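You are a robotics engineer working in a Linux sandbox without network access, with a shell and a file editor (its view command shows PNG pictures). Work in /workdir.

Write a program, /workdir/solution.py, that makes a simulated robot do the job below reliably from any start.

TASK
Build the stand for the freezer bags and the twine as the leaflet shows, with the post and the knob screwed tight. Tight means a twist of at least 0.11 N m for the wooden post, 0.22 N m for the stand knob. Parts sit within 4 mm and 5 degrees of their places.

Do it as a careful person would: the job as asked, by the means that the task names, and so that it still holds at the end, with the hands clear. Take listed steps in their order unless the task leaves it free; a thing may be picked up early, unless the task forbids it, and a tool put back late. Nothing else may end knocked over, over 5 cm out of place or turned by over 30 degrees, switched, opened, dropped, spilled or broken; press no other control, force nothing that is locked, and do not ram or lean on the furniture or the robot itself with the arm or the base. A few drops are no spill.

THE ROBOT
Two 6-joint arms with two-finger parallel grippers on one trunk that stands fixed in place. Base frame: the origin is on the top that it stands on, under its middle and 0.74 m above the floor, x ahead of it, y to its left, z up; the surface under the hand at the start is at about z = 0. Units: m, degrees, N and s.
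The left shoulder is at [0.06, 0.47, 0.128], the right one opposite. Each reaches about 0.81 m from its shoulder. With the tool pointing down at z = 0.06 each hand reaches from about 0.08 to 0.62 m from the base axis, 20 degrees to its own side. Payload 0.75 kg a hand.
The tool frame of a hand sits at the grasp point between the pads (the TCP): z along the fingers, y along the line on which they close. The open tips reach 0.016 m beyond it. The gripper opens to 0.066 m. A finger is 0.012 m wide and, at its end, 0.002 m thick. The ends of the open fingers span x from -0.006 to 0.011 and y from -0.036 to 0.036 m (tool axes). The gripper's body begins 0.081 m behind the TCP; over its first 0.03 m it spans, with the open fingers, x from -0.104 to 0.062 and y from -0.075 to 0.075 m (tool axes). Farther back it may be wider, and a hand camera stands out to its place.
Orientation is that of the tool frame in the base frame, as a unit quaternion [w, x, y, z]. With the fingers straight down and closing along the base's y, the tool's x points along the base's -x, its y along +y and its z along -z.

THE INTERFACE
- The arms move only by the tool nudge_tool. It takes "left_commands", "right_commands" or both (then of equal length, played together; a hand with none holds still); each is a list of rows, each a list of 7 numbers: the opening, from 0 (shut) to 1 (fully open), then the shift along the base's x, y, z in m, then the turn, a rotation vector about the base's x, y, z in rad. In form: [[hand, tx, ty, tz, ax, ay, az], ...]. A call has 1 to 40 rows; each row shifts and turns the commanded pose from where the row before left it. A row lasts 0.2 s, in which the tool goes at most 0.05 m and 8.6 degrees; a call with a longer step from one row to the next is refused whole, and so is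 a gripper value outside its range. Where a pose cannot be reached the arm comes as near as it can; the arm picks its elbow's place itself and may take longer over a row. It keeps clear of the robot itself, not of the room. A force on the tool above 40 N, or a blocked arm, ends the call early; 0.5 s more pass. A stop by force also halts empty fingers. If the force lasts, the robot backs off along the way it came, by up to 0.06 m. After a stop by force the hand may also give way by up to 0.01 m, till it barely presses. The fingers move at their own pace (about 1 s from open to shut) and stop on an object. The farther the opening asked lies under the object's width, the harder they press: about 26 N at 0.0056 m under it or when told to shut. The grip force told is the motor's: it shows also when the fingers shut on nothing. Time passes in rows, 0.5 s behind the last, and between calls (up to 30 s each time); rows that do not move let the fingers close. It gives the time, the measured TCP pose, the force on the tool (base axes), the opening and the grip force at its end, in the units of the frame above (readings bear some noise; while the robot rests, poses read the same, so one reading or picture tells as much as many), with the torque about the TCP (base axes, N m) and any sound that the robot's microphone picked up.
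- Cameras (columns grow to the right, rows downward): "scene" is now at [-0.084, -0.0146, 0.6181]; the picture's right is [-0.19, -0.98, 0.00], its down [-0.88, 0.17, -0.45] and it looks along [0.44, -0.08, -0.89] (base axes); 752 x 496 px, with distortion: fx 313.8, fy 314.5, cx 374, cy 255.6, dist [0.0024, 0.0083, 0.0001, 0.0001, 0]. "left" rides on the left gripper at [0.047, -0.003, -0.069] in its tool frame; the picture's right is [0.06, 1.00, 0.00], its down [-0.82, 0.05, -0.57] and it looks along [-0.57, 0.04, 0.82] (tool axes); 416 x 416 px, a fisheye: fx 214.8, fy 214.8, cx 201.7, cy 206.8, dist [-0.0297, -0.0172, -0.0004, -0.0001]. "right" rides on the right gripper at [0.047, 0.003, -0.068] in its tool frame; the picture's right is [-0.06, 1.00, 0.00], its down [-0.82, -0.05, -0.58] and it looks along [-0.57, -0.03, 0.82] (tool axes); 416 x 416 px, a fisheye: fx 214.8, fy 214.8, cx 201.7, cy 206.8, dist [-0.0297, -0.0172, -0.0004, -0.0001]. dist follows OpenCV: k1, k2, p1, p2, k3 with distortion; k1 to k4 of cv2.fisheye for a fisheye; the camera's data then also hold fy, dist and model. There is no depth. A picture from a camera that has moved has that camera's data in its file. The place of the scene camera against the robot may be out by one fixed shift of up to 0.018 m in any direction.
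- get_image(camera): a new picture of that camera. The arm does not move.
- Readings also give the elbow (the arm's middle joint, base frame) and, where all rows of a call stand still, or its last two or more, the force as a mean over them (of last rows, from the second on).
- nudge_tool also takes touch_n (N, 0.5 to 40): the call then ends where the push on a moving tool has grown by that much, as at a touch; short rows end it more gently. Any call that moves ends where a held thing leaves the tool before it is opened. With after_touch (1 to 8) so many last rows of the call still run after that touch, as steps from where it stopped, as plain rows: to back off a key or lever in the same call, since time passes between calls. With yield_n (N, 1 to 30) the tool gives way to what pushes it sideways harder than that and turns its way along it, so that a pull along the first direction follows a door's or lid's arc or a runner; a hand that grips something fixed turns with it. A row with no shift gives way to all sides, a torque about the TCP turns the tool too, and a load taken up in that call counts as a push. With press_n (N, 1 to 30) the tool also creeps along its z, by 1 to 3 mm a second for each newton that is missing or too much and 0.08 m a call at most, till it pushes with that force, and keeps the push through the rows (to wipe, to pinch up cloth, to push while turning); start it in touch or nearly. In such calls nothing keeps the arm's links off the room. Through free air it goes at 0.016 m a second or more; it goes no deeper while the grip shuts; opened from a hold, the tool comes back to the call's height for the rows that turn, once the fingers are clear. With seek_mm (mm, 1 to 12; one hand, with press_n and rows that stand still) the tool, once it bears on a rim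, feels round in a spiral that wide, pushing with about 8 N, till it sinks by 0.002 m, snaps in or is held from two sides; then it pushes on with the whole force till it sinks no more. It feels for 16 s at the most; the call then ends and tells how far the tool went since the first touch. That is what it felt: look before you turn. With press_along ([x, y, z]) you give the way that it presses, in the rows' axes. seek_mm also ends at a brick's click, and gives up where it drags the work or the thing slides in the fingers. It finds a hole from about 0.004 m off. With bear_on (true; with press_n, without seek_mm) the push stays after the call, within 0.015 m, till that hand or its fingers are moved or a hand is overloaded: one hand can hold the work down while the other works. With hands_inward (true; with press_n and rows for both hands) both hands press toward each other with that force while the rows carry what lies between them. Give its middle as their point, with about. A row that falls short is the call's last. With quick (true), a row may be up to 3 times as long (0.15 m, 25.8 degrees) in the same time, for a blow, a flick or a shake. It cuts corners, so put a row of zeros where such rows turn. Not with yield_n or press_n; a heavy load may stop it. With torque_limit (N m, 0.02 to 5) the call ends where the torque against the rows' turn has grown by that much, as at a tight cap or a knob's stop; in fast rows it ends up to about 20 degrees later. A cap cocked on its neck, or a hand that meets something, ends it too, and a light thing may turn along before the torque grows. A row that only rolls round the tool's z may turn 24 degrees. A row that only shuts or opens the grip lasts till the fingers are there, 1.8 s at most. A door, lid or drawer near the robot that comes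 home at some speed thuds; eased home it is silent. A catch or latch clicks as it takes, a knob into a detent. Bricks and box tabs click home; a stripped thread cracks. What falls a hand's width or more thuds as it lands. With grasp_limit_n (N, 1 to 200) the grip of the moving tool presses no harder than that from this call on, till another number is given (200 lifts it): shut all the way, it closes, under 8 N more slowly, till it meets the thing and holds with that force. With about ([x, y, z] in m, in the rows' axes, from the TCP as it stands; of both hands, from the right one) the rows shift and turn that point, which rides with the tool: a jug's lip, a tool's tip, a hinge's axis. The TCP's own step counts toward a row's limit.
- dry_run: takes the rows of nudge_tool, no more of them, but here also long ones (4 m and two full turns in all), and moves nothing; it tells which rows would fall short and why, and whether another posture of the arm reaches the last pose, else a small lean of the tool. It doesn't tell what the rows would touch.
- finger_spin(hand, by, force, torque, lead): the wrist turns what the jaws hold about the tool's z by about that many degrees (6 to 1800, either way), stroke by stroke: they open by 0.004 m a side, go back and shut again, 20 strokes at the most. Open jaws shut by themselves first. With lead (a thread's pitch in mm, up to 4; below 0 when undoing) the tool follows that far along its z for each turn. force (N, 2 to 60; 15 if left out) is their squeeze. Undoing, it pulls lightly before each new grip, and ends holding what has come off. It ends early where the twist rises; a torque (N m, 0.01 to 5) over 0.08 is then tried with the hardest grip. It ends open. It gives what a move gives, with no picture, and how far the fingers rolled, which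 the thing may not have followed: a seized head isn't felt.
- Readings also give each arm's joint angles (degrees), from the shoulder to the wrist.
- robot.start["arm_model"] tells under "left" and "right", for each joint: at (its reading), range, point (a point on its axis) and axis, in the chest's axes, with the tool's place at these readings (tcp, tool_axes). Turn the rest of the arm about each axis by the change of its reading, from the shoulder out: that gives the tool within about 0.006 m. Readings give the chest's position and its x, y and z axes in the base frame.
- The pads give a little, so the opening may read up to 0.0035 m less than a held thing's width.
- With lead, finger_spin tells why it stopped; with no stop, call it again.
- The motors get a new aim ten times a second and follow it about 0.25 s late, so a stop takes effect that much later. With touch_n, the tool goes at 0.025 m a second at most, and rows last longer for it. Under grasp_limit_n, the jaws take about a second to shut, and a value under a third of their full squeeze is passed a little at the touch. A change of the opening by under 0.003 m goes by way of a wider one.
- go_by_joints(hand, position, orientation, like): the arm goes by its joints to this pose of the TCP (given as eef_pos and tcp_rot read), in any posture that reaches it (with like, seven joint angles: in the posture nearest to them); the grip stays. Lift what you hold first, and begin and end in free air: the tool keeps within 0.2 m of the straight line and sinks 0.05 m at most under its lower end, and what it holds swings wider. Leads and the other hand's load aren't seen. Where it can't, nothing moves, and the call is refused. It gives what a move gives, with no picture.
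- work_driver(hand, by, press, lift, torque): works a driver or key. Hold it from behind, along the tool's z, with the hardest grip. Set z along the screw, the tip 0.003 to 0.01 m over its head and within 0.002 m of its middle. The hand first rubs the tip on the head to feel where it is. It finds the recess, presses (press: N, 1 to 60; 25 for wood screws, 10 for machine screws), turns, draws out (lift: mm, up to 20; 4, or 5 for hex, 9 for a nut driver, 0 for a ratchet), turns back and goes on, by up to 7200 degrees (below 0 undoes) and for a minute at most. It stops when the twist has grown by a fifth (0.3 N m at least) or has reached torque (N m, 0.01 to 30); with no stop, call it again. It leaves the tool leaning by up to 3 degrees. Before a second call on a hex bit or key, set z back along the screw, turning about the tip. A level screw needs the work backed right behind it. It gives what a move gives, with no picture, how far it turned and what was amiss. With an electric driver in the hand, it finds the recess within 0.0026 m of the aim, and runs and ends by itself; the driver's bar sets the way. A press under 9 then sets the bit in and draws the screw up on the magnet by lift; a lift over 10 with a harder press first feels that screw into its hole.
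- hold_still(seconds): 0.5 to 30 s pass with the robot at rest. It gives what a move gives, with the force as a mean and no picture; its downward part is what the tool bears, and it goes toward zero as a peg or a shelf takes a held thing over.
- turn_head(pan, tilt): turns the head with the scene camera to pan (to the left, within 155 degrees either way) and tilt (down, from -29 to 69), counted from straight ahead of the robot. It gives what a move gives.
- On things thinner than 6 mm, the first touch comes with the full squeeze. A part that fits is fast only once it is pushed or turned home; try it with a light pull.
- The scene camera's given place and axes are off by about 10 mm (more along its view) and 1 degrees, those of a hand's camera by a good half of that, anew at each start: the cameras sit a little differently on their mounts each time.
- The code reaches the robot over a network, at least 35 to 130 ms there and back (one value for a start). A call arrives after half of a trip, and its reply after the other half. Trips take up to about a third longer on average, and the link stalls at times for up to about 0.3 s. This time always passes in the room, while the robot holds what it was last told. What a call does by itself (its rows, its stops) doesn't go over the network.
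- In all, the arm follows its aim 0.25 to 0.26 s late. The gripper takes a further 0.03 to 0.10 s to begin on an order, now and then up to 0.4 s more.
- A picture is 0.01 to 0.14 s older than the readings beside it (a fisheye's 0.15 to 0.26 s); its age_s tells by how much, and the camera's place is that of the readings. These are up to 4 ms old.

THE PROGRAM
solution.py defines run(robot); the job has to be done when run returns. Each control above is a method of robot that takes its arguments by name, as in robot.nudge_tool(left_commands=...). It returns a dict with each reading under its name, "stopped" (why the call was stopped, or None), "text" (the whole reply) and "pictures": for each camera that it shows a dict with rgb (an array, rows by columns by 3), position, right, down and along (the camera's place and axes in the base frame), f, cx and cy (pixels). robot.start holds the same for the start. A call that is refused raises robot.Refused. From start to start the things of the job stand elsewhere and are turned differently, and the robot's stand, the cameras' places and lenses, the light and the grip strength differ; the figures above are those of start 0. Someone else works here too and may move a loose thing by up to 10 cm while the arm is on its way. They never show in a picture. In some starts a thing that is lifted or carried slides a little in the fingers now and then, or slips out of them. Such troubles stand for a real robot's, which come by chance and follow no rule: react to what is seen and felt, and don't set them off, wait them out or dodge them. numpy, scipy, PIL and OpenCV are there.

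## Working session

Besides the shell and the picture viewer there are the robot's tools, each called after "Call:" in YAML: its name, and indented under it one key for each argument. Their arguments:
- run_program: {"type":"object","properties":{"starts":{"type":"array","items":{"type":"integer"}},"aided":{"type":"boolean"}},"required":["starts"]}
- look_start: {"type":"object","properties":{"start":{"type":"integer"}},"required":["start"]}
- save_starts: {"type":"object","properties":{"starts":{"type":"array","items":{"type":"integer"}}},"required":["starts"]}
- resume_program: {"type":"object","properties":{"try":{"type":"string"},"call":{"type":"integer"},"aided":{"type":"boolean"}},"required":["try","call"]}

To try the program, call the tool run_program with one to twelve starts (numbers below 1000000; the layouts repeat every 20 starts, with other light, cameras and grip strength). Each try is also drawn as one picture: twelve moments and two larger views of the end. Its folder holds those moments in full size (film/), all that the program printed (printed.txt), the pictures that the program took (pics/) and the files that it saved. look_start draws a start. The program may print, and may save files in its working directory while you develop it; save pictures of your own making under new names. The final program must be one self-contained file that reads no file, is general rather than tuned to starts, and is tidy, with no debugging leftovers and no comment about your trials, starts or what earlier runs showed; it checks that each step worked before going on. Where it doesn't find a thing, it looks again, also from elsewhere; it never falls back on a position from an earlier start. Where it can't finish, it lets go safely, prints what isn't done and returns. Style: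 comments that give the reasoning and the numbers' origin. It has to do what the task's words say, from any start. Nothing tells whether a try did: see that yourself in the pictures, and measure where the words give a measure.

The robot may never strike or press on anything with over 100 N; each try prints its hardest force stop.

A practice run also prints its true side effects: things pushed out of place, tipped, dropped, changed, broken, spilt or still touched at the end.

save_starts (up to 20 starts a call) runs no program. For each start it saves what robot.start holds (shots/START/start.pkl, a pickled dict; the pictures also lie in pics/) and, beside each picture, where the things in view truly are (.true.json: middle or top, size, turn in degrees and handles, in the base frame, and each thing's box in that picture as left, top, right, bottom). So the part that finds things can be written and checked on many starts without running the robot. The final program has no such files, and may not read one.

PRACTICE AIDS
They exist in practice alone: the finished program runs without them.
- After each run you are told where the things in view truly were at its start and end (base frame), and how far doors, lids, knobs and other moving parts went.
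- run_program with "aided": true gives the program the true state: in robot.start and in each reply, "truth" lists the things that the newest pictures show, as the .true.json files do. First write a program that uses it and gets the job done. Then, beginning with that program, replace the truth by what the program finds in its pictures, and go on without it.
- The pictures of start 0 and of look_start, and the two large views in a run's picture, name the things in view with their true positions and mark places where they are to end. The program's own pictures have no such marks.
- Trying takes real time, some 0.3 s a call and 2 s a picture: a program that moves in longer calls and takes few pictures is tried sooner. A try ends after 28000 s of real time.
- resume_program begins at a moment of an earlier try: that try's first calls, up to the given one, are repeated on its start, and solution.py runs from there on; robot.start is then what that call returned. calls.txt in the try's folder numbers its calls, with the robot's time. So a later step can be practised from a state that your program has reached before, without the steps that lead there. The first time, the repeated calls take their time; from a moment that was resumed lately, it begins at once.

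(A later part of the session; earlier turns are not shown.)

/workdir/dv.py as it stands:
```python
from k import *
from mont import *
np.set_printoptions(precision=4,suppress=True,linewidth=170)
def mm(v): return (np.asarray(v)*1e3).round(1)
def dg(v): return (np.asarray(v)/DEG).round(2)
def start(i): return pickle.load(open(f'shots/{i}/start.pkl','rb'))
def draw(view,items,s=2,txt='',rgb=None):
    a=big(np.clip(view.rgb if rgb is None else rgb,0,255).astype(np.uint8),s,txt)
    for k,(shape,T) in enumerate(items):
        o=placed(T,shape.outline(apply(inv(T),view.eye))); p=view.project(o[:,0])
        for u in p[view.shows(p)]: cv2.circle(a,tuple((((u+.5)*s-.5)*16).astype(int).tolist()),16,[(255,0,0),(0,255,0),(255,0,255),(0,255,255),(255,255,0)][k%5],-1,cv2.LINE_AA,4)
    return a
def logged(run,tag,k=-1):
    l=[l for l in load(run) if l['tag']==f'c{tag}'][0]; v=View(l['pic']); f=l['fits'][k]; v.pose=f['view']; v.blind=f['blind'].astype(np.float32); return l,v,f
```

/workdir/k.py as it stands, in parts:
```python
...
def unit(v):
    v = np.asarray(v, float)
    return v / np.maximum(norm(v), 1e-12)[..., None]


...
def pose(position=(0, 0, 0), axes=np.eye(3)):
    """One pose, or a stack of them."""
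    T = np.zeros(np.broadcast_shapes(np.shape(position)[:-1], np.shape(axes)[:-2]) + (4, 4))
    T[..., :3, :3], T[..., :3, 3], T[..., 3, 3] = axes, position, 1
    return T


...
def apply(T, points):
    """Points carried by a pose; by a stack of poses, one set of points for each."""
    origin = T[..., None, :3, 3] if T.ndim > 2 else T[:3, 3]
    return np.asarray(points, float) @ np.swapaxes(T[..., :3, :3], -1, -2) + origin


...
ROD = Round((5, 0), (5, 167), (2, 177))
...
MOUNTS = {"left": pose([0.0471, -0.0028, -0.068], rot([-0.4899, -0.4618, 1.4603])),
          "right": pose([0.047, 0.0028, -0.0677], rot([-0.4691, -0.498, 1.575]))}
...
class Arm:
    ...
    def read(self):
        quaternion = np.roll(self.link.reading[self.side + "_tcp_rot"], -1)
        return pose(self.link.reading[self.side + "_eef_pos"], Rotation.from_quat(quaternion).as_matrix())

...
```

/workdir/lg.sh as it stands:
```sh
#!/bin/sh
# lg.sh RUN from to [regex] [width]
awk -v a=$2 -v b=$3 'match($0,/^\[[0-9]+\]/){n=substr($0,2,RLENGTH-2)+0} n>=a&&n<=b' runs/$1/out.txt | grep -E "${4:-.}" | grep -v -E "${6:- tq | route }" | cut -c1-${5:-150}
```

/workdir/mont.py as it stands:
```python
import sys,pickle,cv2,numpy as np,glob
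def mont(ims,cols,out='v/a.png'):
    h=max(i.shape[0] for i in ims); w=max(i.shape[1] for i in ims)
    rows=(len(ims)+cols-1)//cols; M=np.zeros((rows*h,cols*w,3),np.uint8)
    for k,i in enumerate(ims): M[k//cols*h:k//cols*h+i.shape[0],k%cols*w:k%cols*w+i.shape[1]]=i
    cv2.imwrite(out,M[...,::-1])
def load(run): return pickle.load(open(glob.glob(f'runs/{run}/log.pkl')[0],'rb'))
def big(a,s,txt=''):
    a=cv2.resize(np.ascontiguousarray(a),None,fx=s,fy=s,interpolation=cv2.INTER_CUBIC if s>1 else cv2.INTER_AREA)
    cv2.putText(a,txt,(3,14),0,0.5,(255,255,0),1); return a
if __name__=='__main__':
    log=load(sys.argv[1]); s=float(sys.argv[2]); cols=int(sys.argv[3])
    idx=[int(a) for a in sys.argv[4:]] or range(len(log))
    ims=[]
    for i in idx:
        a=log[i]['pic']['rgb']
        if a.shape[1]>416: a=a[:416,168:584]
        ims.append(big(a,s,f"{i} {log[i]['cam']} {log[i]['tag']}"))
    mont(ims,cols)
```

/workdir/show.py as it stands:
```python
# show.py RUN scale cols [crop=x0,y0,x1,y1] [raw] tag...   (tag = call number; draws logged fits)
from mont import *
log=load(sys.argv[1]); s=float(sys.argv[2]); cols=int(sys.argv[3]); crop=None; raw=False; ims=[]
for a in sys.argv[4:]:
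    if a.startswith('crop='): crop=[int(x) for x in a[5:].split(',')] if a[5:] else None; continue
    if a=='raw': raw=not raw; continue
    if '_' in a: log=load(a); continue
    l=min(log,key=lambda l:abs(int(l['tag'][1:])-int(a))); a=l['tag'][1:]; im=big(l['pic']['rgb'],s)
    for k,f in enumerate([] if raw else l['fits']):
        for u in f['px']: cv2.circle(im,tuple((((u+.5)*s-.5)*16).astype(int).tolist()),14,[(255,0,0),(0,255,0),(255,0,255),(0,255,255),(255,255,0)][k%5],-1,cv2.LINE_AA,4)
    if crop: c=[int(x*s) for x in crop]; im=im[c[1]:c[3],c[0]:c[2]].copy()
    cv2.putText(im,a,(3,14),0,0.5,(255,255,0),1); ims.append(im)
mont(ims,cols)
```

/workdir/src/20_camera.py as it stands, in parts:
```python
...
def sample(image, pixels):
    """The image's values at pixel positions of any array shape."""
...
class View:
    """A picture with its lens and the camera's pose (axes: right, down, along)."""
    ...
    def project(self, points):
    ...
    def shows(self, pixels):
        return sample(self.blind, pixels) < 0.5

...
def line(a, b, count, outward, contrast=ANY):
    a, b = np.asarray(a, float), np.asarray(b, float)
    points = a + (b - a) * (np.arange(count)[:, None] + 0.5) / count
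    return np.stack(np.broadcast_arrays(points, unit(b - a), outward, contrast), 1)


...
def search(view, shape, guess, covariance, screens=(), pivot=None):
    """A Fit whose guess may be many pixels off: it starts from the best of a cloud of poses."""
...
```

```bash
cd /workdir && ./lg.sh 046_start217 255 470 '.' 165
```

```text
[259]  sight left True 0.89:112 moved (0.2 0.1) err(1.8 3.5 0.0) tilt0 z0.0 trim (0.3 0.1 0.0) <0.0 0.0 0.0>
[259]  spot post 0.92:81 moved (0.2 -0.0 -0.5) <-0.1 -0.2> err(2.0 3.5 -0.5) tilt0 z0.026
[259]  inspect post (0.2 -0.1 -0.5) true(0.0 0.0)
[259] == add rod t 336.7
[263]  sight head True 0.87:135 moved (0.7 -0.5) err(2.5 3.0 0.0) tilt0 z0.0 trim (-0.0 -0.0 0.0) <0.0 -0.0 -0.1>
[263]   find leaflet 0.59  3.2s
[263] survey base:4 roll:7 tray:2 tray:6 rod:2 rod:2 spoo:4 yoke:5 knob:2
[263]  plan seating 10.5 left grasp (0.0 0.0 125.0) lean 0
[267]  spot rod 0.78:42 moved (1.4 -0.3 0.2) <-0.7 -0.3> err(3.6 3.7 -4.5) tilt0 z0.004
[280]  spot rod 0.92:50 moved (-1.0 -1.4 2.8) <-0.5 -0.0> err(2.6 2.3 -1.8) tilt0 z0.004
[292]   glide True 3/1/1.2 3/3/0.9 3/4/0.9 4/4/0.8 6/6/0.7 9/9/0.8 12/12/0.1 12/13/0.2 9/8/0.6 F -4.1
[294]  load 0.93:14/0.93:13 w 0.0089 slid (-0.1 -1.1 -0.8) <-0.0 0.0 0.0> err(1.5 1.6 -0.4) tilt0 z0.064
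[297]  load 1.00:14/1.00:14 w 0.0089 slid (0.1 1.3 0.7) <0.0 -0.0 -0.0> err(5.5 2.3 -1.2) tilt1 z0.066
[297]  sight left True 0.94:180 moved (-0.0 0.2) err(2.4 3.2 0.0) tilt0 z0.0 trim (0.1 -0.2 -0.8) <0.1 0.1 0.0>
[304]   glide False 3/6/1.6 6/0/2.7 6/0/4.3 F 0.7
[306]  load 0.95:13/1.00:14 w 0.0089 slid (0.1 -0.6 2.1) <-0.0 -0.0 0.0> err(0.8 1.7 -0.7) tilt9 z0.059
[306]  sight left False 0.52:43 moved (0.0 0.0) err(79.4 33.2 0.0) tilt0 z0.0 trim (0.1 -0.2 -0.8) <0.1 0.1 0.0>
[306]  foot <-1.5 8.1 0.0> err(-3.8 4.3 -0.5) tilt9 z0.059
[311]   glide False 3/0/2.0 3/0/2.4 F 1.8
[313]  load 0.88:12/0.88:14 w 0.0089 slid (-0.1 1.0 -2.5) <1.5 -8.0 -0.0> err(0.6 2.8 1.5) tilt17 z0.063
[313]  sight left False 0.54:54 moved (0.0 0.0) err(79.4 33.2 0.0) tilt0 z0.0 trim (0.1 -0.2 -0.8) <0.1 0.1 0.0>
[313]  foot <-1.5 -8.0 -0.0> err(5.4 2.2 2.6) tilt17 z0.063
[320]   glide False 3/6/1.1 6/1/2.4 8/0/3.6 F 4.9
[322]  load 0.93:13/0.86:10 w 0.0089 slid (0.1 0.1 2.5) <1.5 8.0 -0.0> err(0.4 3.5 -0.8) tilt3 z0.058
[322]  sight left False 0.19:15 moved (0.0 0.0) err(79.4 33.2 0.0) tilt0 z0.0 trim (0.1 -0.2 -0.8) <0.1 0.1 0.0>
[322]  foot <-1.5 8.1 -0.0> err(-4.2 6.0 0.2) tilt3 z0.058
[328]   glide False 3/1/0.4 3/0/1.5 3/0/1.7 F 2.8
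[330]  load 0.96:13/1.00:16 w 0.0089 slid (-0.1 -0.1 -2.5) <1.5 -8.0 -0.0> err(0.4 2.9 1.5) tilt17 z0.063
[330]  sight left False 0.51:49 moved (0.0 0.0) err(79.4 34.2 0.0) tilt0 z0.0 trim (0.1 -0.2 -0.8) <0.1 0.1 0.0>
[330]  foot <-1.5 -8.0 0.0> err(5.2 2.5 2.7) tilt17 z0.063
[338]   glide False 3/2/1.2 3/5/1.3 8/1/2.2 8/0/3.4 F 1.3
[340]  load 0.93:13/1.00:12 w 0.0089 slid (-0.1 -0.7 -0.3) <1.5 8.0 -0.0> err(0.8 2.6 2.0) tilt3 z0.058
[340]  sight left False 0.23:18 moved (0.0 0.0) err(79.4 34.2 0.0) tilt0 z0.0 trim (0.1 -0.2 -0.8) <0.1 0.1 0.0>
[340]  foot <-1.5 8.1 0.0> err(-3.6 4.8 2.8) tilt3 z0.058
[347]   glide False 3/2/11.0 3/-0/2.3 3/-0/2.6 3/0/2.0 3/0/1.3 3/0/1.4 F 0.0
[349]   glide False 3/0/2.4 F 3.9
[351]  load 1.00:14/0.88:15 w 0.0089 slid (0.1 0.1 0.2) <1.5 -8.1 -0.0> err(1.1 2.4 1.2) tilt17 z0.062
[351]  sight left False 0.28:28 moved (0.0 0.0) err(79.4 34.2 0.0) tilt0 z0.0 trim (0.1 -0.2 -0.8) <0.1 0.1 0.0>
[355]   glide False 3/2/0.9 F 0.5
[357]  load 0.93:13/0.98:14 w 0.0089 slid (0.1 -0.1 2.5) <0.0 -0.0 0.0> err(0.7 2.2 -0.5) tilt9 z0.059
[357]  sight left False 0.57:45 moved (0.0 0.0) err(79.4 34.2 0.0) tilt0 z0.0 trim (0.1 -0.2 -0.8) <0.1 0.1 0.0>
[357]  foot <-0.0 8.1 -0.0> err(-4.4 3.5 -0.2) tilt9 z0.059
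[362]   glide False 3/0/1.0 3/0/2.2 F 1.7
[364]  load 1.00:14/1.00:16 w 0.0089 slid (-0.2 0.1 -2.2) <-0.0 -8.0 0.0> err(0.7 2.4 1.5) tilt17 z0.063
[364]  sight left False 0.53:50 moved (0.0 0.0) err(79.4 34.2 0.0) tilt0 z0.0 trim (0.1 -0.2 -0.8) <0.1 0.1 0.0>
[364]  foot <-0.6 -8.0 -0.0> err(5.4 1.5 2.7) tilt17 z0.063
[372]   glide False 3/4/0.5 4/3/1.4 7/-0/2.7 7/0/3.7 F 1.2
[374]  load 0.88:12/1.00:12 w 0.0089 slid (0.0 0.5 0.2) <0.6 8.0 0.0> err(1.7 2.9 1.4) tilt2 z0.058
[374]  sight left False 0.14:11 moved (0.0 0.0) err(79.4 34.2 0.0) tilt0 z0.0 trim (0.1 -0.2 -0.8) <0.1 0.1 0.0>
[374]  foot <-1.4 3.0 0.0> err(0.2 4.1 1.7) tilt2 z0.058
[379]   glide False 3/-0/0.8 3/0/1.8 F 0.3
[381]  load 0.91:13/0.92:14 w 0.0089 slid (0.2 -0.6 1.9) <1.3 -3.0 0.0> err(0.8 2.1 -1.0) tilt12 z0.06
[381]  sight left False 0.21:17 moved (0.0 0.0) err(79.4 34.2 0.0) tilt0 z0.0 trim (0.1 -0.2 -0.8) <0.1 0.1 0.0>
[381]  foot <-1.5 8.1 -0.0> err(-4.1 4.2 -1.0) tilt12 z0.06
[385]   glide False 3/0/1.4 F 0.8
[387]  load 1.00:14/0.97:16 w 0.0089 slid (0.0 1.1 0.3) <1.5 -8.1 -0.0> err(1.5 2.7 -1.1) tilt17 z0.063
[387]  sight left False 0.58:54 moved (0.0 0.0) err(79.4 34.2 0.0) tilt0 z0.0 trim (0.1 -0.2 -0.8) <0.1 0.1 0.0>
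[387]  foot <-1.5 -8.0 -0.0> err(6.6 2.4 0.1) tilt17 z0.063
[391]   glide False 3/5/12.9 5/3/4.8 8/0/4.2 F 2.0
[395]   glide False 3/0/3.3 3/0/2.7 3/0/2.9 F 0.7
[397]  load 0.93:13/1.00:11 w 0.0089 slid (-0.0 0.0 -0.0) <1.5 8.0 0.0> err(0.2 3.2 -0.8) tilt2 z0.058
[397]  sight left False 0.15:12 moved (0.0 0.0) err(79.4 34.2 0.0) tilt0 z0.0 trim (0.1 -0.2 -0.8) <0.1 0.1 0.0>
[399]   glide True 3/1/0.3 2/2/0.3 F 0.8
[405]   glide False 3/2/0.7 3/-0/1.5 3/0/1.9 F 2.2
[407]  load 0.93:13/0.93:13 w 0.0089 slid (-0.0 -0.0 -0.0) <0.0 0.0 0.0> err(1.3 3.1 -0.6) tilt9 z0.059
[407]  sight left True 0.65:53 moved (-26.9 -29.9) err(52.6 4.3 0.0) tilt0 z0.0 trim (-0.0 0.1 0.0) <-0.0 -0.0 -0.0>
[407]  foot <1.0 -8.0 -0.0> err(6.3 1.7 -1.0) tilt9 z0.059
[417]   glide True 3/2/0.9 3/3/1.0 3/7/1.2 F -1.2
[419]  load 0.72:10/0.63:7 w 0.0089 slid (-0.2 -1.2 -0.9) <-1.1 8.0 -0.0> err(-3.2 3.3 -0.8) tilt9 z0.044
[419]  sight left False 0.57:45 moved (0.0 0.0) err(114.6 12.3 0.0) tilt0 z0.0 trim (-0.0 0.1 0.0) <-0.0 -0.0 -0.0>
[419]  foot <1.3 2.8 -0.0> err(-5.1 2.8 -0.5) tilt9 z0.044
[422]   glide True 2/2/0.8 F -0.7
[424]  load 0.86:12/0.72:11 w 0.0089 slid (-0.1 -0.6 -1.9) <-1.4 -2.8 0.0> err(-3.2 2.0 0.3) tilt20 z0.047
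[424]  sight left False 0.51:50 moved (0.0 0.0) err(114.6 12.3 0.0) tilt0 z0.0 trim (-0.0 0.1 0.0) <-0.0 -0.0 -0.0>
[424]  foot <1.3 8.1 -0.0> err(-8.1 2.1 0.3) tilt20 z0.047
[427]   glide True 2/4/1.5 F 1.5
[429]  load 0.84:12/0.89:14 w 0.0089 slid (0.1 0.6 0.2) <-1.3 -8.1 -0.0> err(-3.2 1.8 0.3) tilt25 z0.045
[429]  sight left False 0.48:35 moved (0.0 0.0) err(114.6 12.3 0.0) tilt0 z0.0 trim (-0.0 0.1 0.0) <-0.0 -0.0 -0.0>
[429]  foot <1.5 8.1 0.0> err(-8.2 1.8 -0.1) tilt25 z0.045
[432]   glide True 3/5/2.1 3/4/1.0 2/3/0.5 F -0.4
[437]   glide True 3/5/0.6 5/4/1.1 6/7/2.0 3/1/3.0 3/6/2.2 F 1.2
[439]  load 0.82:12/0.68:12 w 0.009 slid (-0.0 0.5 0.4) <-1.5 -8.0 -0.0> err(-7.9 3.4 -3.2) tilt37 z0.021
[439]  sight left False 0.50:44 moved (0.0 0.0) err(114.6 12.3 0.0) tilt0 z0.0 trim (-0.0 0.1 0.0) <-0.0 -0.0 -0.0>
[453]  sight left False 0.46:71 moved (0.0 0.0) err(114.6 12.3 0.0) tilt0 z0.0 trim (-0.0 0.1 0.0) <-0.0 -0.0 -0.0>
[453]  inspect rod False true(23.7 22.1)
[456]  sight left False 0.37:76 moved (0.0 0.0) err(114.6 12.3 0.0) tilt0 z0.0 trim (0.0 0.0 0.0) <0.0 0.0 0.0>
[456]  inspect rod False true(23.7 22.1)
[460]  sight left False 0.42:84 moved (0.0 0.0) err(114.6 12.3 0.0) tilt0 z0.0 trim (0.0 0.0 0.0) <0.0 0.0 0.0>
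[460]  inspect rod False true(23.7 22.1)
[464]  sight left False 0.32:65 moved (0.0 0.0) err(114.6 12.3 0.0) tilt0 z0.0 trim (0.0 0.0 0.0) <0.0 0.0 0.0>
[464]  inspect rod False true(23.7 22.1)
[464]  sight left False 0.32:65 moved (0.0 0.0) err(114.6 12.3 0.0) tilt0 z0.0 trim (0.0 0.0 0.0) <0.0 0.0 0.0>
Trying again, since the base is not where it was
[468]  sight head False 0.50:74 moved (0.0 0.0) err(114.6 12.3 0.0) tilt0 z0.0 trim (-0.0 -0.0 0.0) <0.0 -0.0 -0.1>
[468]   find marble base 0.52 err(2.9 2.2 0.0) tilt0 z0.0 3.8s
[468]  sight head True 0.86:163 moved (1.5 -1.1) err(4.4 1.1 0.0) tilt0 z0.0 trim (0.0 -0.1 -0.2) <0.1 0.1 -0.0>
[468] survey base:5 roll:6 tray:3 tray:7 rod:149 rod:3 spoo:4 yoke:5 knob:2
[470]  inspect rod False true(23.7 22.1)
```

```bash
cd /workdir && cat > t44.py <<'E'
# t44.py RUN name... : prints true changes of things
from dv import *
last={}
for l in load(sys.argv[1]):
    for n in sys.argv[2:]:
        c=sorted((tuple(t['centre']),t['tilt'],t['yaw'] if 'base' in n else 0) for t in l['truth'] or [] if n in t['name'])
        if c and (n not in last or len(c)==len(last[n]) and max(max(np.abs(np.subtract(a[0],b[0])).max()/.0015,abs(a[1]-b[1])/1.5,abs(a[2]-b[2])/1.5) for a,b in zip(c,last[n]))>1): print(l['tag'],l['cam'],n,c); last[n]=c
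E
python3 t44.py 046_start219 base rod | head -40
```

```text
c6 left base [((0.218, -0.001, 0.02), 0, -159.0)]
c6 left rod [((0.302, 0.285, 0.093), 0, 0), ((0.314, 0.232, 0.093), 0, 0)]
c305 left rod [((0.302, 0.285, 0.093), 0, 0), ((0.314, 0.233, 0.122), 0, 0)]
c308 left rod [((0.245, 0.023, 0.128), 0, 0), ((0.302, 0.285, 0.093), 0, 0)]
c324 left base [((0.221, -0.013, 0.029), 13, -162.0)]
c324 left rod [((0.214, -0.019, 0.144), 71, 0), ((0.302, 0.285, 0.093), 0, 0)]
c332 left base [((0.23, -0.044, 0.021), 1, -178.0)]
c332 left rod [((0.212, -0.03, 0.141), 70, 0), ((0.302, 0.285, 0.093), 0, 0)]
c344 left base [((0.23, -0.047, 0.026), 8, -178.0)]
c344 left rod [((0.219, -0.046, 0.136), 62, 0), ((0.302, 0.285, 0.093), 0, 0)]
c354 left base [((0.23, -0.048, 0.027), 10, -178.0)]
c354 left rod [((0.22, -0.048, 0.134), 61, 0), ((0.302, 0.285, 0.093), 0, 0)]
c364 left rod [((0.218, -0.047, 0.134), 60, 0), ((0.302, 0.285, 0.093), 0, 0)]
c386 left base [((0.231, -0.05, 0.028), 11, -178.0)]
c386 left rod [((0.226, -0.049, 0.112), 77, 0), ((0.302, 0.285, 0.093), 0, 0)]
c402 left base [((0.23, -0.045, 0.02), 0, -178.0)]
c402 left rod [((0.186, -0.006, 0.031), 90, 0), ((0.302, 0.285, 0.093), 0, 0)]
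c440 left rod [((0.186, -0.006, 0.031), 90, 0), ((0.301, 0.284, 0.153), 1, 0)]
c443 left rod [((0.186, -0.006, 0.031), 90, 0), ((0.297, -0.041, 0.157), 1, 0)]
c451 left rod [((0.186, -0.006, 0.031), 90, 0), ((0.295, -0.041, 0.132), 1, 0)]
c468 left rod [((0.186, -0.006, 0.031), 90, 0), ((0.295, -0.042, 0.096), 1, 0)]
c659 right rod [((0.184, -0.004, 0.031), 90, 0), ((0.294, -0.043, 0.095), 0, 0)]
```

```bash
cd /workdir && ./lg.sh 046_start219 270 408 '.' 165; python3 show.py 046_start219 0.9 4 305 308 324 402 046_start217 297 306 407 456
```

```text
[271]  sight head True 0.86:132 moved (0.0 0.3) err(-0.6 0.7 0.0) tilt0 z0.0 trim (0.2 0.0 -0.2) <-0.0 -0.0 0.0>
[271]   find leaflet 0.59  3.2s
[271] survey base:1 roll:4 tray:2 tray:7 rod:2 rod:2 spoo:2 yoke:6 knob:3
[271]  plan seating 10.8 left grasp (0.0 0.0 125.0) lean 0
[276]  spot rod 0.95:53 moved (1.8 0.1 0.2) <-0.1 0.2> err(0.7 1.1 -3.3) tilt0 z0.004
[289]  spot rod 0.87:49 moved (-0.1 -0.4 -0.5) <-0.2 0.2> err(0.6 0.7 -3.8) tilt0 z0.004
[300]  SLIDE rod (1.4 -0.3 32.5) tilt 0 0 w 0.009 rows 2
[303]   glide True 3/2/1.3 3/2/1.7 3/4/0.3 4/2/0.2 5/5/0.5 8/7/0.2 11/12/0.5 12/12/0.8 12/12/0.8 2/2/0.7 F -4.2
[305]  load 0.88:15/0.86:15 w 0.009 slid (0.3 -2.4 1.7) <-0.0 -0.0 -0.0> err(-1.8 -0.8 25.0) tilt0 z0.034
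[308]  load 0.86:12/0.73:11 w 0.009 slid (0.2 1.1 0.7) <0.0 -0.0 0.0> err(0.8 0.4 25.5) tilt0 z0.04
[308]  sight left True 0.95:174 moved (-0.1 1.1) err(-0.7 1.8 0.0) tilt0 z0.0 trim (0.3 -0.6 -0.0) <-0.3 0.0 -0.1>
[309]  SLIDE rod (-41.7 2.8 -15.4) tilt 0 45 w 0.009 rows 12
[310]  SLIDE rod (-6.7 5.7 -8.5) tilt 45 56 w 0.0101 rows 5
[319]  SLIDE rod (-2.5 0.3 -5.3) tilt 62 67 w 0.0101 rows 1
[322]   glide True 3/3/2.8 3/3/1.5 6/7/3.4 5/4/1.6 3/3/2.8 2/1/4.0 F 3.0
[324]  load 0.76:13/0.88:15 w 0.0101 slid (-0.8 -0.6 -3.0) <-0.0 0.0 -0.0> err(-54.6 -0.2 -10.4) tilt71 z0.108
[324]  sight left True 0.75:61 moved (2.6 -9.9) err(-1.1 2.9 -9.0) tilt13 z-0.002 trim (0.0 0.0 0.4) <-0.1 -0.0 -0.0>
[324]  foot <0.9 3.4 -0.0> err(-56.5 0.1 -10.7) tilt71 z0.108
[330]   glide True 2/3/1.3 F 2.9
[332]  load 0.81:12/0.78:12 w 0.0094 slid (0.6 0.7 2.0) <-0.9 -3.4 -0.0> err(-52.8 1.0 -13.6) tilt70 z0.105
[332]  sight left True 0.75:54 moved (11.0 -33.2) err(0.8 0.7 -1.0) tilt1 z0.0 trim (0.1 0.1 0.2) <-0.2 -0.0 -0.0>
[332]  foot <-0.0 -0.0 0.0> err(-52.5 1.2 -13.6) tilt70 z0.105
[335]   glide True 3/-0/2.4 3/2/2.1 2/1/2.0 F -2.3
[336]  SLIDE rod (2.9 0.6 5.2) tilt 68 60 w 0.0094 rows 4
[344]  load 0.82:12/0.69:11 w 0.0094 slid (-0.2 1.6 -1.5) <0.0 0.1 0.0> err(-50.3 3.1 -4.4) tilt62 z0.088
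[344]  sight left True 0.54:39 moved (0.8 -1.2) err(1.6 2.5 -6.0) tilt8 z-0.001 trim (0.5 0.7 0.2) <-0.2 0.2 -0.0>
[344]  foot <0.1 -2.1 -0.0> err(-49.4 3.4 -4.4) tilt62 z0.088
[354]  load 0.75:11/0.79:11 w 0.0094 slid (-0.1 -0.3 -0.3) <-0.2 2.2 -0.0> err(-51.9 2.2 -3.0) tilt61 z0.085
[354]  sight left True 0.64:51 moved (0.0 -0.7) err(1.7 2.8 -7.0) tilt10 z-0.001 trim (-0.1 0.9 0.1) <-0.3 -0.0 -0.0>
[354]  foot <-0.0 -4.4 -0.0> err(-48.0 1.9 -2.9) tilt61 z0.085
[364]  load 0.78:12/0.77:11 w 0.0094 slid (-0.6 0.0 -2.9) <-0.0 4.4 -0.0> err(-51.4 2.6 0.2) tilt60 z0.085
[364]  sight left True 0.62:49 moved (-0.2 -0.3) err(1.5 2.5 -6.0) tilt9 z-0.001 trim (-0.0 0.5 0.0) <-0.2 -0.0 -0.1>
[364]  foot <0.6 -7.1 0.0> err(-47.5 1.2 0.2) tilt60 z0.085
[365]  SLIDE rod (-1.2 0.3 -3.0) tilt 60 61 w 0.0094 rows 2
[369]   glide True 3/1/3.0 3/3/3.9 5/5/3.9 4/3/3.0 3/3/2.5 F 4.0
[380]  SLIDE rod (-0.4 -2.6 -6.6) tilt 70 74 w 0.0074 rows 2
[384]   glide True 3/1/2.8 3/4/1.7 5/7/1.9 5/5/2.7 3/3/2.1 2/1/1.8 2/2/3.3 F 0.2
[386]  load 0.62:8/0.91:11 w 0.007 slid (0.3 0.7 -2.1) <0.0 -0.0 0.0> err(-55.6 3.5 -16.5) tilt77 z0.086
[386]  sight left True 0.75:65 moved (-0.8 -0.3) err(-0.2 4.2 -8.0) tilt11 z-0.002 trim (-0.3 0.6 0.8) <-0.3 -0.0 0.0>
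[402]  sight left True 0.93:126 moved (0.0 -0.1) err(0.8 -0.9 0.0) tilt0 z0.0 trim (-0.2 -0.2 0.5) <0.0 0.0 -0.1>
[402]  spot rod 0.57:33 moved (-0.8 1.0 -2.2) <-0.2 0.1> err(-20.0 -41.1 61.3) tilt90 z0.024
[402]  inspect rod (-0.8 1.0 -2.2) true(-21.4 -40.5)
[402] == add rod t 491.4
[406]  sight head True 0.89:143 moved (-1.0 0.4) err(-0.2 -0.6 0.0) tilt0 z0.0 trim (0.2 -0.1 0.1) <0.1 0.1 0.0>
[406]   find leaflet 0.59  2.9s
[406] survey base:1 roll:3 tray:1 tray:6 rod:1 spoo:1 yoke:4 knob:2
[406]  plan seating 11.0 left grasp (0.0 0.0 125.0) lean 32
```

View /workdir/v/a.png

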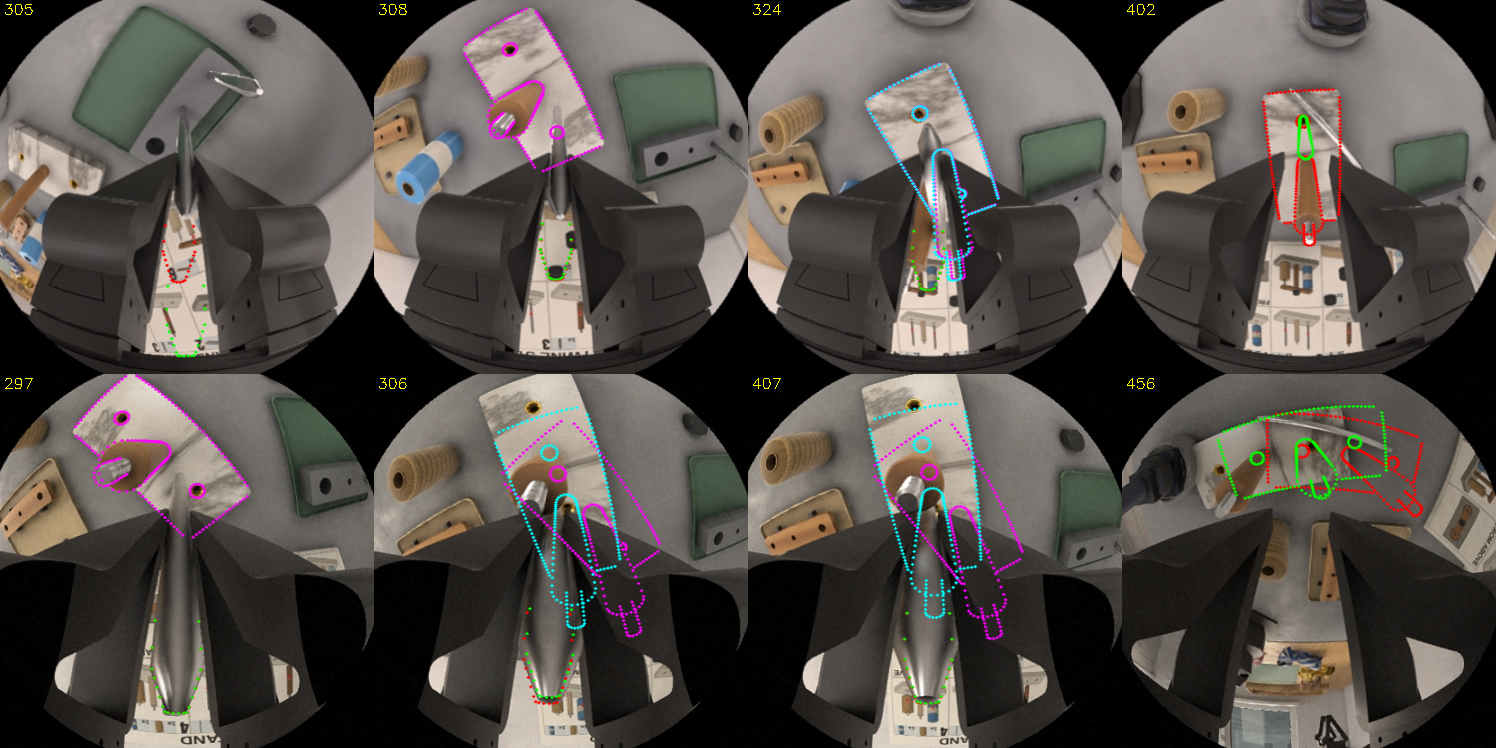

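```bash
cd /workdir
echo real slides; grep -H SLIDE runs/0{28,29,3[0-6],4[0356]}_*/out.txt | awk '{gsub(/[()]/," "); print}' | python3 -c "
import sys,re
for l in sys.stdin:
    m=re.search(r'runs/(\S+)/out.txt:\[(\d+)\] +SLIDE (\D+) +(\S+) (\S+) (\S+) +tilt (\d+) (\d+) w (\S+) rows (\d+)',l)
    if m and 'start217' not in l and not ('start219' in l and int(m[2])>305): print(*m.groups())
" | head -70
echo failed sights; grep -H -B1 'sight [lr].* False' runs/04[0356]_*/out.txt | grep -v start217 | grep -A1 ' load ' | grep sight | cut -c6-75
echo moved; grep -H 'sight .* True' runs/0{3[0-6],4[0356]}_*/out.txt | python3 -c "
import sys,re,math
for l in sys.stdin:
    m=re.search(r'runs/(\S+)/out.txt:\[(\d+)\] +sight (\w+) True (\S+):(\d+) moved \((\S+) (\S+)\) (err\(.*\))?',l)
    if m and int(m[2])>10 and math.hypot(float(m[6]),float(m[7]))>3: print(*m.groups())
" | sort -k4 -n | head -14
```

```text
real slides
028_start10 291 rod  3.4 0.4 12.5 0 0 0.0096 3
028_start10 553 twine spool  5.3 4.3 -0.6 0 2 0.0511 3
028_start10 630 yoke  -0.0 -0.2 6.6 0 2 0.0363 3
028_start10 631 yoke  0.2 0.4 3.6 2 1 0.0352 3
028_start4 91 post  4.0 5.1 -2.1 13 1 0.0224 3
028_start4 354 rod  2.0 5.3 2.9 45 1 0.0064 3
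028_start4 373 rod  2.6 5.6 2.2 45 1 0.0064 3
028_start5 575 twine spool  -5.2 2.7 1.5 0 61 0.051 3
028_start7 624 yoke  -3.4 -2.1 -3.1 1 1 0.035 3
028_start9 325 rod  3.5 4.7 -3.0 4 11 0.0089 3
029_start1 496 bag roll  4.8 -3.0 -4.5 1 7 0.0472 3
029_start1 674 yoke  5.6 9.6 -1.1 0 4 0.0353 3
029_start12 602 yoke  -4.1 -2.7 -3.5 0 0 0.0352 3
029_start13 644 yoke  -8.7 -2.4 2.1 0 7 0.0354 3
029_start13 645 yoke  1.0 -3.6 3.7 7 1 0.0354 3
029_start16 317 rod  0.7 0.6 3.3 1 2 0.009 3
029_start16 408 rod  2.7 -0.0 4.2 1 0 0.009 3
029_start16 493 bag roll  1.6 1.8 8.4 10 1 0.0459 3
029_start16 593 bag roll  -2.9 0.4 3.5 8 1 0.0458 3
029_start16 596 bag roll  4.3 0.1 9.2 1 4 0.0458 3
029_start18 892 rod  -2.3 -0.2 3.4 17 23 0.0058 3
029_start4 92 post  7.2 6.7 -3.1 12 6 0.0221 3
029_start4 96 post  -1.1 -7.6 0.8 1 1 0.0221 3
029_start5 571 bag roll  -5.8 -2.9 1.4 0 2 0.0468 3
031_start26 75 post  2.3 0.3 28.0 0 0 0.0243 3
031_start26 80 post  -0.3 1.1 3.3 1 0 0.0225 3
031_start26 623 twine spool  3.3 -0.2 12.6 0 0 0.052 3
031_start45 454 bag roll  -6.1 -1.6 0.6 0 1 0.0467 3
031_start45 628 yoke  -3.5 -6.4 1.2 0 0 0.035 3
031_start56 560 twine spool  -0.8 6.4 -1.4 15 1 0.0499 3
031_start58 768 knob  4.8 5.2 -0.4 1 1 0.0343 3
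040_start48 622 yoke  -0.3 -7.6 1.6 0 0 0.0352 22
040_start50 593 yoke  11.3 0.1 36.3 0 0 0.006 2
040_start50 636 yoke  12.3 -0.2 38.0 0 0 0.0286 1
040_start50 718 yoke  2.7 0.6 9.4 0 0 0.0356 1
040_start60 80 post  5.3 5.1 -1.8 0 0 0.0227 12
040_start60 631 yoke  -6.4 -10.1 -1.7 0 1 0.0352 14
040_start61 492 bag roll  3.9 -2.5 -4.2 1 7 0.0472 14
040_start61 576 twine spool  3.8 0.9 -3.6 14 2 0.0502 11
043_start91 621 yoke  3.3 -4.7 2.4 0 1 0.0353 20
043_start92 599 yoke  -3.4 -2.4 -3.6 0 1 0.0352 14
043_start93 632 yoke  -7.9 -1.0 1.5 0 7 0.0353 15
043_start96 310 rod  3.4 -0.2 7.3 1 1 0.0096 1
043_start96 469 bag roll  4.1 1.2 -3.4 1 18 0.0462 15
043_start96 485 bag roll  2.6 -0.5 5.4 2 1 0.046 7
043_start96 748 knob  3.5 -2.9 5.1 12 5 0.0336 18
045_start200 381 rod  -5.6 -2.0 -1.3 0 5 0.0078 12
045_start200 565 bag roll  12.8 2.3 35.2 0 1 0.0486 2
045_start200 736 yoke  -7.0 -5.6 -1.5 0 1 0.0354 14
045_start201 495 bag roll  4.4 -3.9 -4.4 0 7 0.0472 13
045_start201 585 twine spool  2.5 4.2 -4.4 5 24 0.0503 9
045_start203 79 post  5.2 3.0 -1.7 0 0 0.0226 15
045_start203 522 twine spool  5.4 -2.7 -1.2 0 1 0.0504 18
045_start203 609 yoke  -5.5 3.0 -0.4 16 0 0.0351 14
045_start205 81 post  4.8 3.6 -3.0 8 1 0.0227 8
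045_start205 461 bag roll  -6.9 -4.2 1.2 0 2 0.0467 17
045_start205 629 yoke  -4.4 -10.0 0.8 0 1 0.0351 17
045_start208 634 yoke  -0.3 -6.6 0.1 0 10 0.0351 17
045_start209 121 post  8.0 7.1 -2.6 0 0 0.0227 12
045_start209 505 bag roll  1.6 -5.7 5.6 0 1 0.0459 20
046_start210 551 twine spool  5.6 3.1 -0.2 0 2 0.0511 27
046_start213 631 yoke  -9.2 -3.2 3.3 0 0 0.035 20
046_start215 487 bag roll  2.1 0.7 4.5 0 1 0.0461 2
046_start216 491 bag roll  1.9 2.9 7.0 23 5 0.0458 11
046_start216 651 yoke  1.2 -2.0 3.2 0 1 0.035 10
046_start216 723 knob  2.3 3.8 3.3 13 0 0.0334 17
046_start219 300 rod  1.4 -0.3 32.5 0 0 0.009 2
failed sights
040_start43/out.txt:[668]  sight right False 0.00:0 moved (0.0 0.0) er
040_start43/out.txt:[682]  sight right False 0.39:25 moved (0.0 0.0) e
040_start48/out.txt:[629]  sight right False 0.00:0 moved (0.0 0.0) er
040_start49/out.txt:[582]  sight left False 0.33:21 moved (0.0 0.0) er
040_start49/out.txt:[658]  sight right False 0.00:0 moved (0.0 0.0) er
040_start50/out.txt:[733]  sight right False 0.00:0 moved (0.0 0.0) er
040_start50/out.txt:[747]  sight right False 0.24:16 moved (0.0 0.0) e
040_start60/out.txt:[643]  sight right False 0.00:0 moved (0.0 0.0) er
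040_start61/out.txt:[683]  sight right False 0.00:0 moved (0.0 0.0) er
040_start61/out.txt:[697]  sight right False 0.27:16 moved (0.0 0.0) e
040_start77/out.txt:[623]  sight right False 0.00:0 moved (0.0 0.0) er
040_start77/out.txt:[638]  sight right False 0.32:14 moved (0.0 0.0) e
040_start79/out.txt:[637]  sight right False 0.00:0 moved (0.0 0.0) er
040_start79/out.txt:[649]  sight right False 0.29:18 moved (0.0 0.0) e
043_start2/out.txt:[668]  sight right False 0.00:0 moved (0.0 0.0) err
043_start2/out.txt:[682]  sight right False 0.32:20 moved (0.0 0.0) er
043_start91/out.txt:[629]  sight right False 0.00:0 moved (0.0 0.0) er
043_start92/out.txt:[606]  sight right False 0.00:0 moved (0.0 0.0) er
043_start93/out.txt:[641]  sight right False 0.00:0 moved (0.0 0.0) er
043_start93/out.txt:[652]  sight right False 0.23:15 moved (0.0 0.0) e
043_start94/out.txt:[792]  sight right False 0.00:0 moved (0.0 0.0) er
043_start96/out.txt:[691]  sight right False 0.00:0 moved (0.0 0.0) er
043_start96/out.txt:[704]  sight right False 0.30:18 moved (0.0 0.0) e
045_start200/out.txt:[743]  sight right False 0.00:0 moved (0.0 0.0) e
045_start200/out.txt:[755]  sight right False 0.27:16 moved (0.0 0.0) 
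045_start201/out.txt:[683]  sight right False 0.00:0 moved (0.0 0.0) e
045_start203/out.txt:[616]  sight right False 0.00:0 moved (0.0 0.0) e
045_start203/out.txt:[627]  sight right False 0.31:20 moved (0.0 0.0) 
045_start203/out.txt:[688]  sight left False 0.00:0 moved (0.0 0.0) er
045_start204/out.txt:[673]  sight right False 0.00:0 moved (0.0 0.0) e
045_start204/out.txt:[686]  sight right False 0.37:25 moved (0.0 0.0) 
045_start205/out.txt:[636]  sight right False 0.00:0 moved (0.0 0.0) e
045_start205/out.txt:[648]  sight right False 0.36:18 moved (0.0 0.0) 
045_start206/out.txt:[641]  sight right False 0.00:0 moved (0.0 0.0) e
045_start206/out.txt:[651]  sight right False 0.26:18 moved (0.0 0.0) 
045_start207/out.txt:[652]  sight right False 0.00:0 moved (0.0 0.0) e
045_start208/out.txt:[642]  sight right False 0.00:0 moved (0.0 0.0) e
045_start209/out.txt:[695]  sight right False 0.00:0 moved (0.0 0.0) e
046_start210/out.txt:[645]  sight right False 0.00:0 moved (0.0 0.0) e
046_start210/out.txt:[656]  sight right False 0.25:16 moved (0.0 0.0) 
046_start211/out.txt:[624]  sight right False 0.05:3 moved (0.0 0.0) e
046_start212/out.txt:[651]  sight right False 0.00:0 moved (0.0 0.0) e
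046_start213/out.txt:[639]  sight right False 0.00:0 moved (0.0 0.0) e
046_start213/out.txt:[653]  sight right False 0.25:17 moved (0.0 0.0) 
046_start214/out.txt:[647]  sight right False 0.09:6 moved (0.0 0.0) e
046_start214/out.txt:[658]  sight right False 0.35:22 moved (0.0 0.0) 
046_start215/out.txt:[641]  sight right False 0.00:0 moved (0.0 0.0) e
046_start216/out.txt:[659]  sight right False 0.00:0 moved (0.0 0.0) e
046_start218/out.txt:[680]  sight right False 0.00:0 moved (0.0 0.0) e
moved
046_start217 407 left 0.65 53 -26.9 -29.9 err(52.6 4.3 0.0) tilt0 z0.0 trim (-0.0 0.1 0.0)
046_start219 324 left 0.75 61 2.6 -9.9 err(-1.1 2.9 -9.0) tilt13 z-0.002 trim (0.0 0.0 0.4)
046_start219 332 left 0.75 54 11.0 -33.2 err(0.8 0.7 -1.0) tilt1 z0.0 trim (0.1 0.1 0.2)
043_start93 15 head 0.81 69 -18.0 -4.6 err(1.8 -2.8 0.0) tilt0 z0.0 trim (0.1 0.3 0.2)
040_start42 15 head 0.82 70 6.8 2.5 err(4.3 -2.9 0.0) tilt0 z0.0 trim (0.1 0.0 -0.0)
040_start77 15 head 0.82 70 -17.3 -1.8 err(-0.6 11.3 0.0) tilt0 z0.0 trim (0.0 0.2 0.1)
031_start57 15 head 0.84 71 -2.4 2.9 err(-8.7 8.9 0.0) tilt0 z0.0 trim (-0.0 0.0 0.0)
045_start205 15 head 0.84 71 -11.4 -1.6 err(-12.0 -10.7 0.0) tilt0 z0.0 trim (0.1 0.1 0.1)
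046_start219 15 head 0.85 72 2.7 3.4 err(8.9 -6.7 0.0) tilt0 z0.0 trim (0.0 -0.0 -0.0)
031_start44 15 head 0.86 88 -19.2 2.8 err(9.4 6.4 0.0) tilt0 z0.0 trim (-0.1 0.2 0.1)
045_start206 15 head 0.86 88 -12.5 1.2 err(-13.7 -0.7 0.0) tilt0 z0.0 trim (0.0 0.2 0.1)
045_start209 15 head 0.86 88 -12.7 3.1 err(-22.9 -6.0 0.0) tilt0 z0.0 trim (-0.1 0.1 0.1)
040_start60 33 right 0.87 113 -5.2 -1.2 err(-2.4 4.9 0.0) tilt0 z0.0 trim (0.1 0.4 -0.4)
045_start209 18 left 0.87 73 7.1 -4.8 err(-15.8 -10.8 0.0) tilt0 z0.0 trim (0.4 -0.2 -1.5)
```

```bash
cd /workdir && cat > t45.py <<'E'
# dataset of held parts -> held.pkl
from dv import *
import glob,re
D=[]
for d in sorted(glob.glob('runs/0[234][0-9]_start*')):
    if int(d[5:8])<28: continue
    try: txt=open(d+'/out.txt').read()
    except: continue
    ex=re.findall(r'\[(\d+)\]  load (\S+) w (\S+) slid .* err\((\S+) (\S+) (\S+)\) tilt(\d+)',txt)
    if not ex: continue
    L={l['tag']:l for l in load(d[5:])}
    for n,sup,w,x,y,z,tilt in ex:
        l=L.get(f'c{n}')
        if not l or len(l['fits'])<2 or l['fits'][0]['shape']!=l['fits'][1]['shape']: continue
        a,b=l['fits'][:2]; f=b if b['support']>a['support']+.15 else a
        D.append(dict(run=d[5:],n=int(n),shape=a['shape'][0],pic=l['pic'],view=a['view'],blind=np.packbits(a['blind']),guess=a['guess'],pose=f['pose'],pivot=a['pivot'],cov=a['cov'],cov2=b['cov'],err=np.array([x,y,z],float),tilt=int(tilt),side=l['cam'],w=float(w),support=f['support']))
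import collections; print(collections.Counter(d['shape'] for d in D))
for s in set(d['shape'] for d in D): pickle.dump([d for d in D if d['shape']==s],open(f'held_{s}.pkl','wb'))
E
python3 t45.py; cat >> dv.py <<'E'
def held(s):
    D=pickle.load(open(f'held_{s}.pkl','rb'))
    for d in D:
        def view(d=d):
            v=View(d['pic']); v.pose=d['view']; v.blind=np.unpackbits(d['blind']).reshape(416,416).astype(np.float32); return v
        d['v']=view; d['tool']=pose(d['pivot'],(d['view']@inv(MOUNTS[d['side']]))[:3,:3])
    return D
E
cat > t46.py <<'E'
from dv import *
D=[d for d in held('ROD_POINT') if d['tilt']<=3]
rng=np.random.default_rng(int(sys.argv[1])); S=[d for d in D if d['run']=='046_start219' and d['n']<310]+[D[i] for i in rng.choice(len(D),38,False)]
ims=[]
for d in S:
    v=d['v'](); T=d['guess']; ax=T[:3,2]; tip=apply(T,Z*ROD.height); u=unit(np.cross(ax,v.eye-tip))
    s=np.arange(20,-70,-.25)[:,None,None]/1000; w=np.arange(-10,10,.25)[None,:,None]/1000
    px=v.project(tip+s*ax+w*u); im=np.clip(sample(v.rgb,px),0,255).astype(np.uint8).copy(); im[~v.shows(px)]=(im[~v.shows(px)]*[1,.6,.6]).astype(np.uint8)
    k=int((20-(d['pivot']-tip)@ax*1000)*4); cv2.line(im,(0,k),(8,k),(0,255,0)); cv2.line(im,(0,80),(8,80),(255,0,0)); ims.append(im)
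mont(ims,20)
E
python3 t46.py 0
```

```text
Counter({'ROD_POINT': 798, 'ROLL': 406, 'POST': 286, 'SPOOL': 250, 'YOKE': 224, 'KNOB': 219})
```

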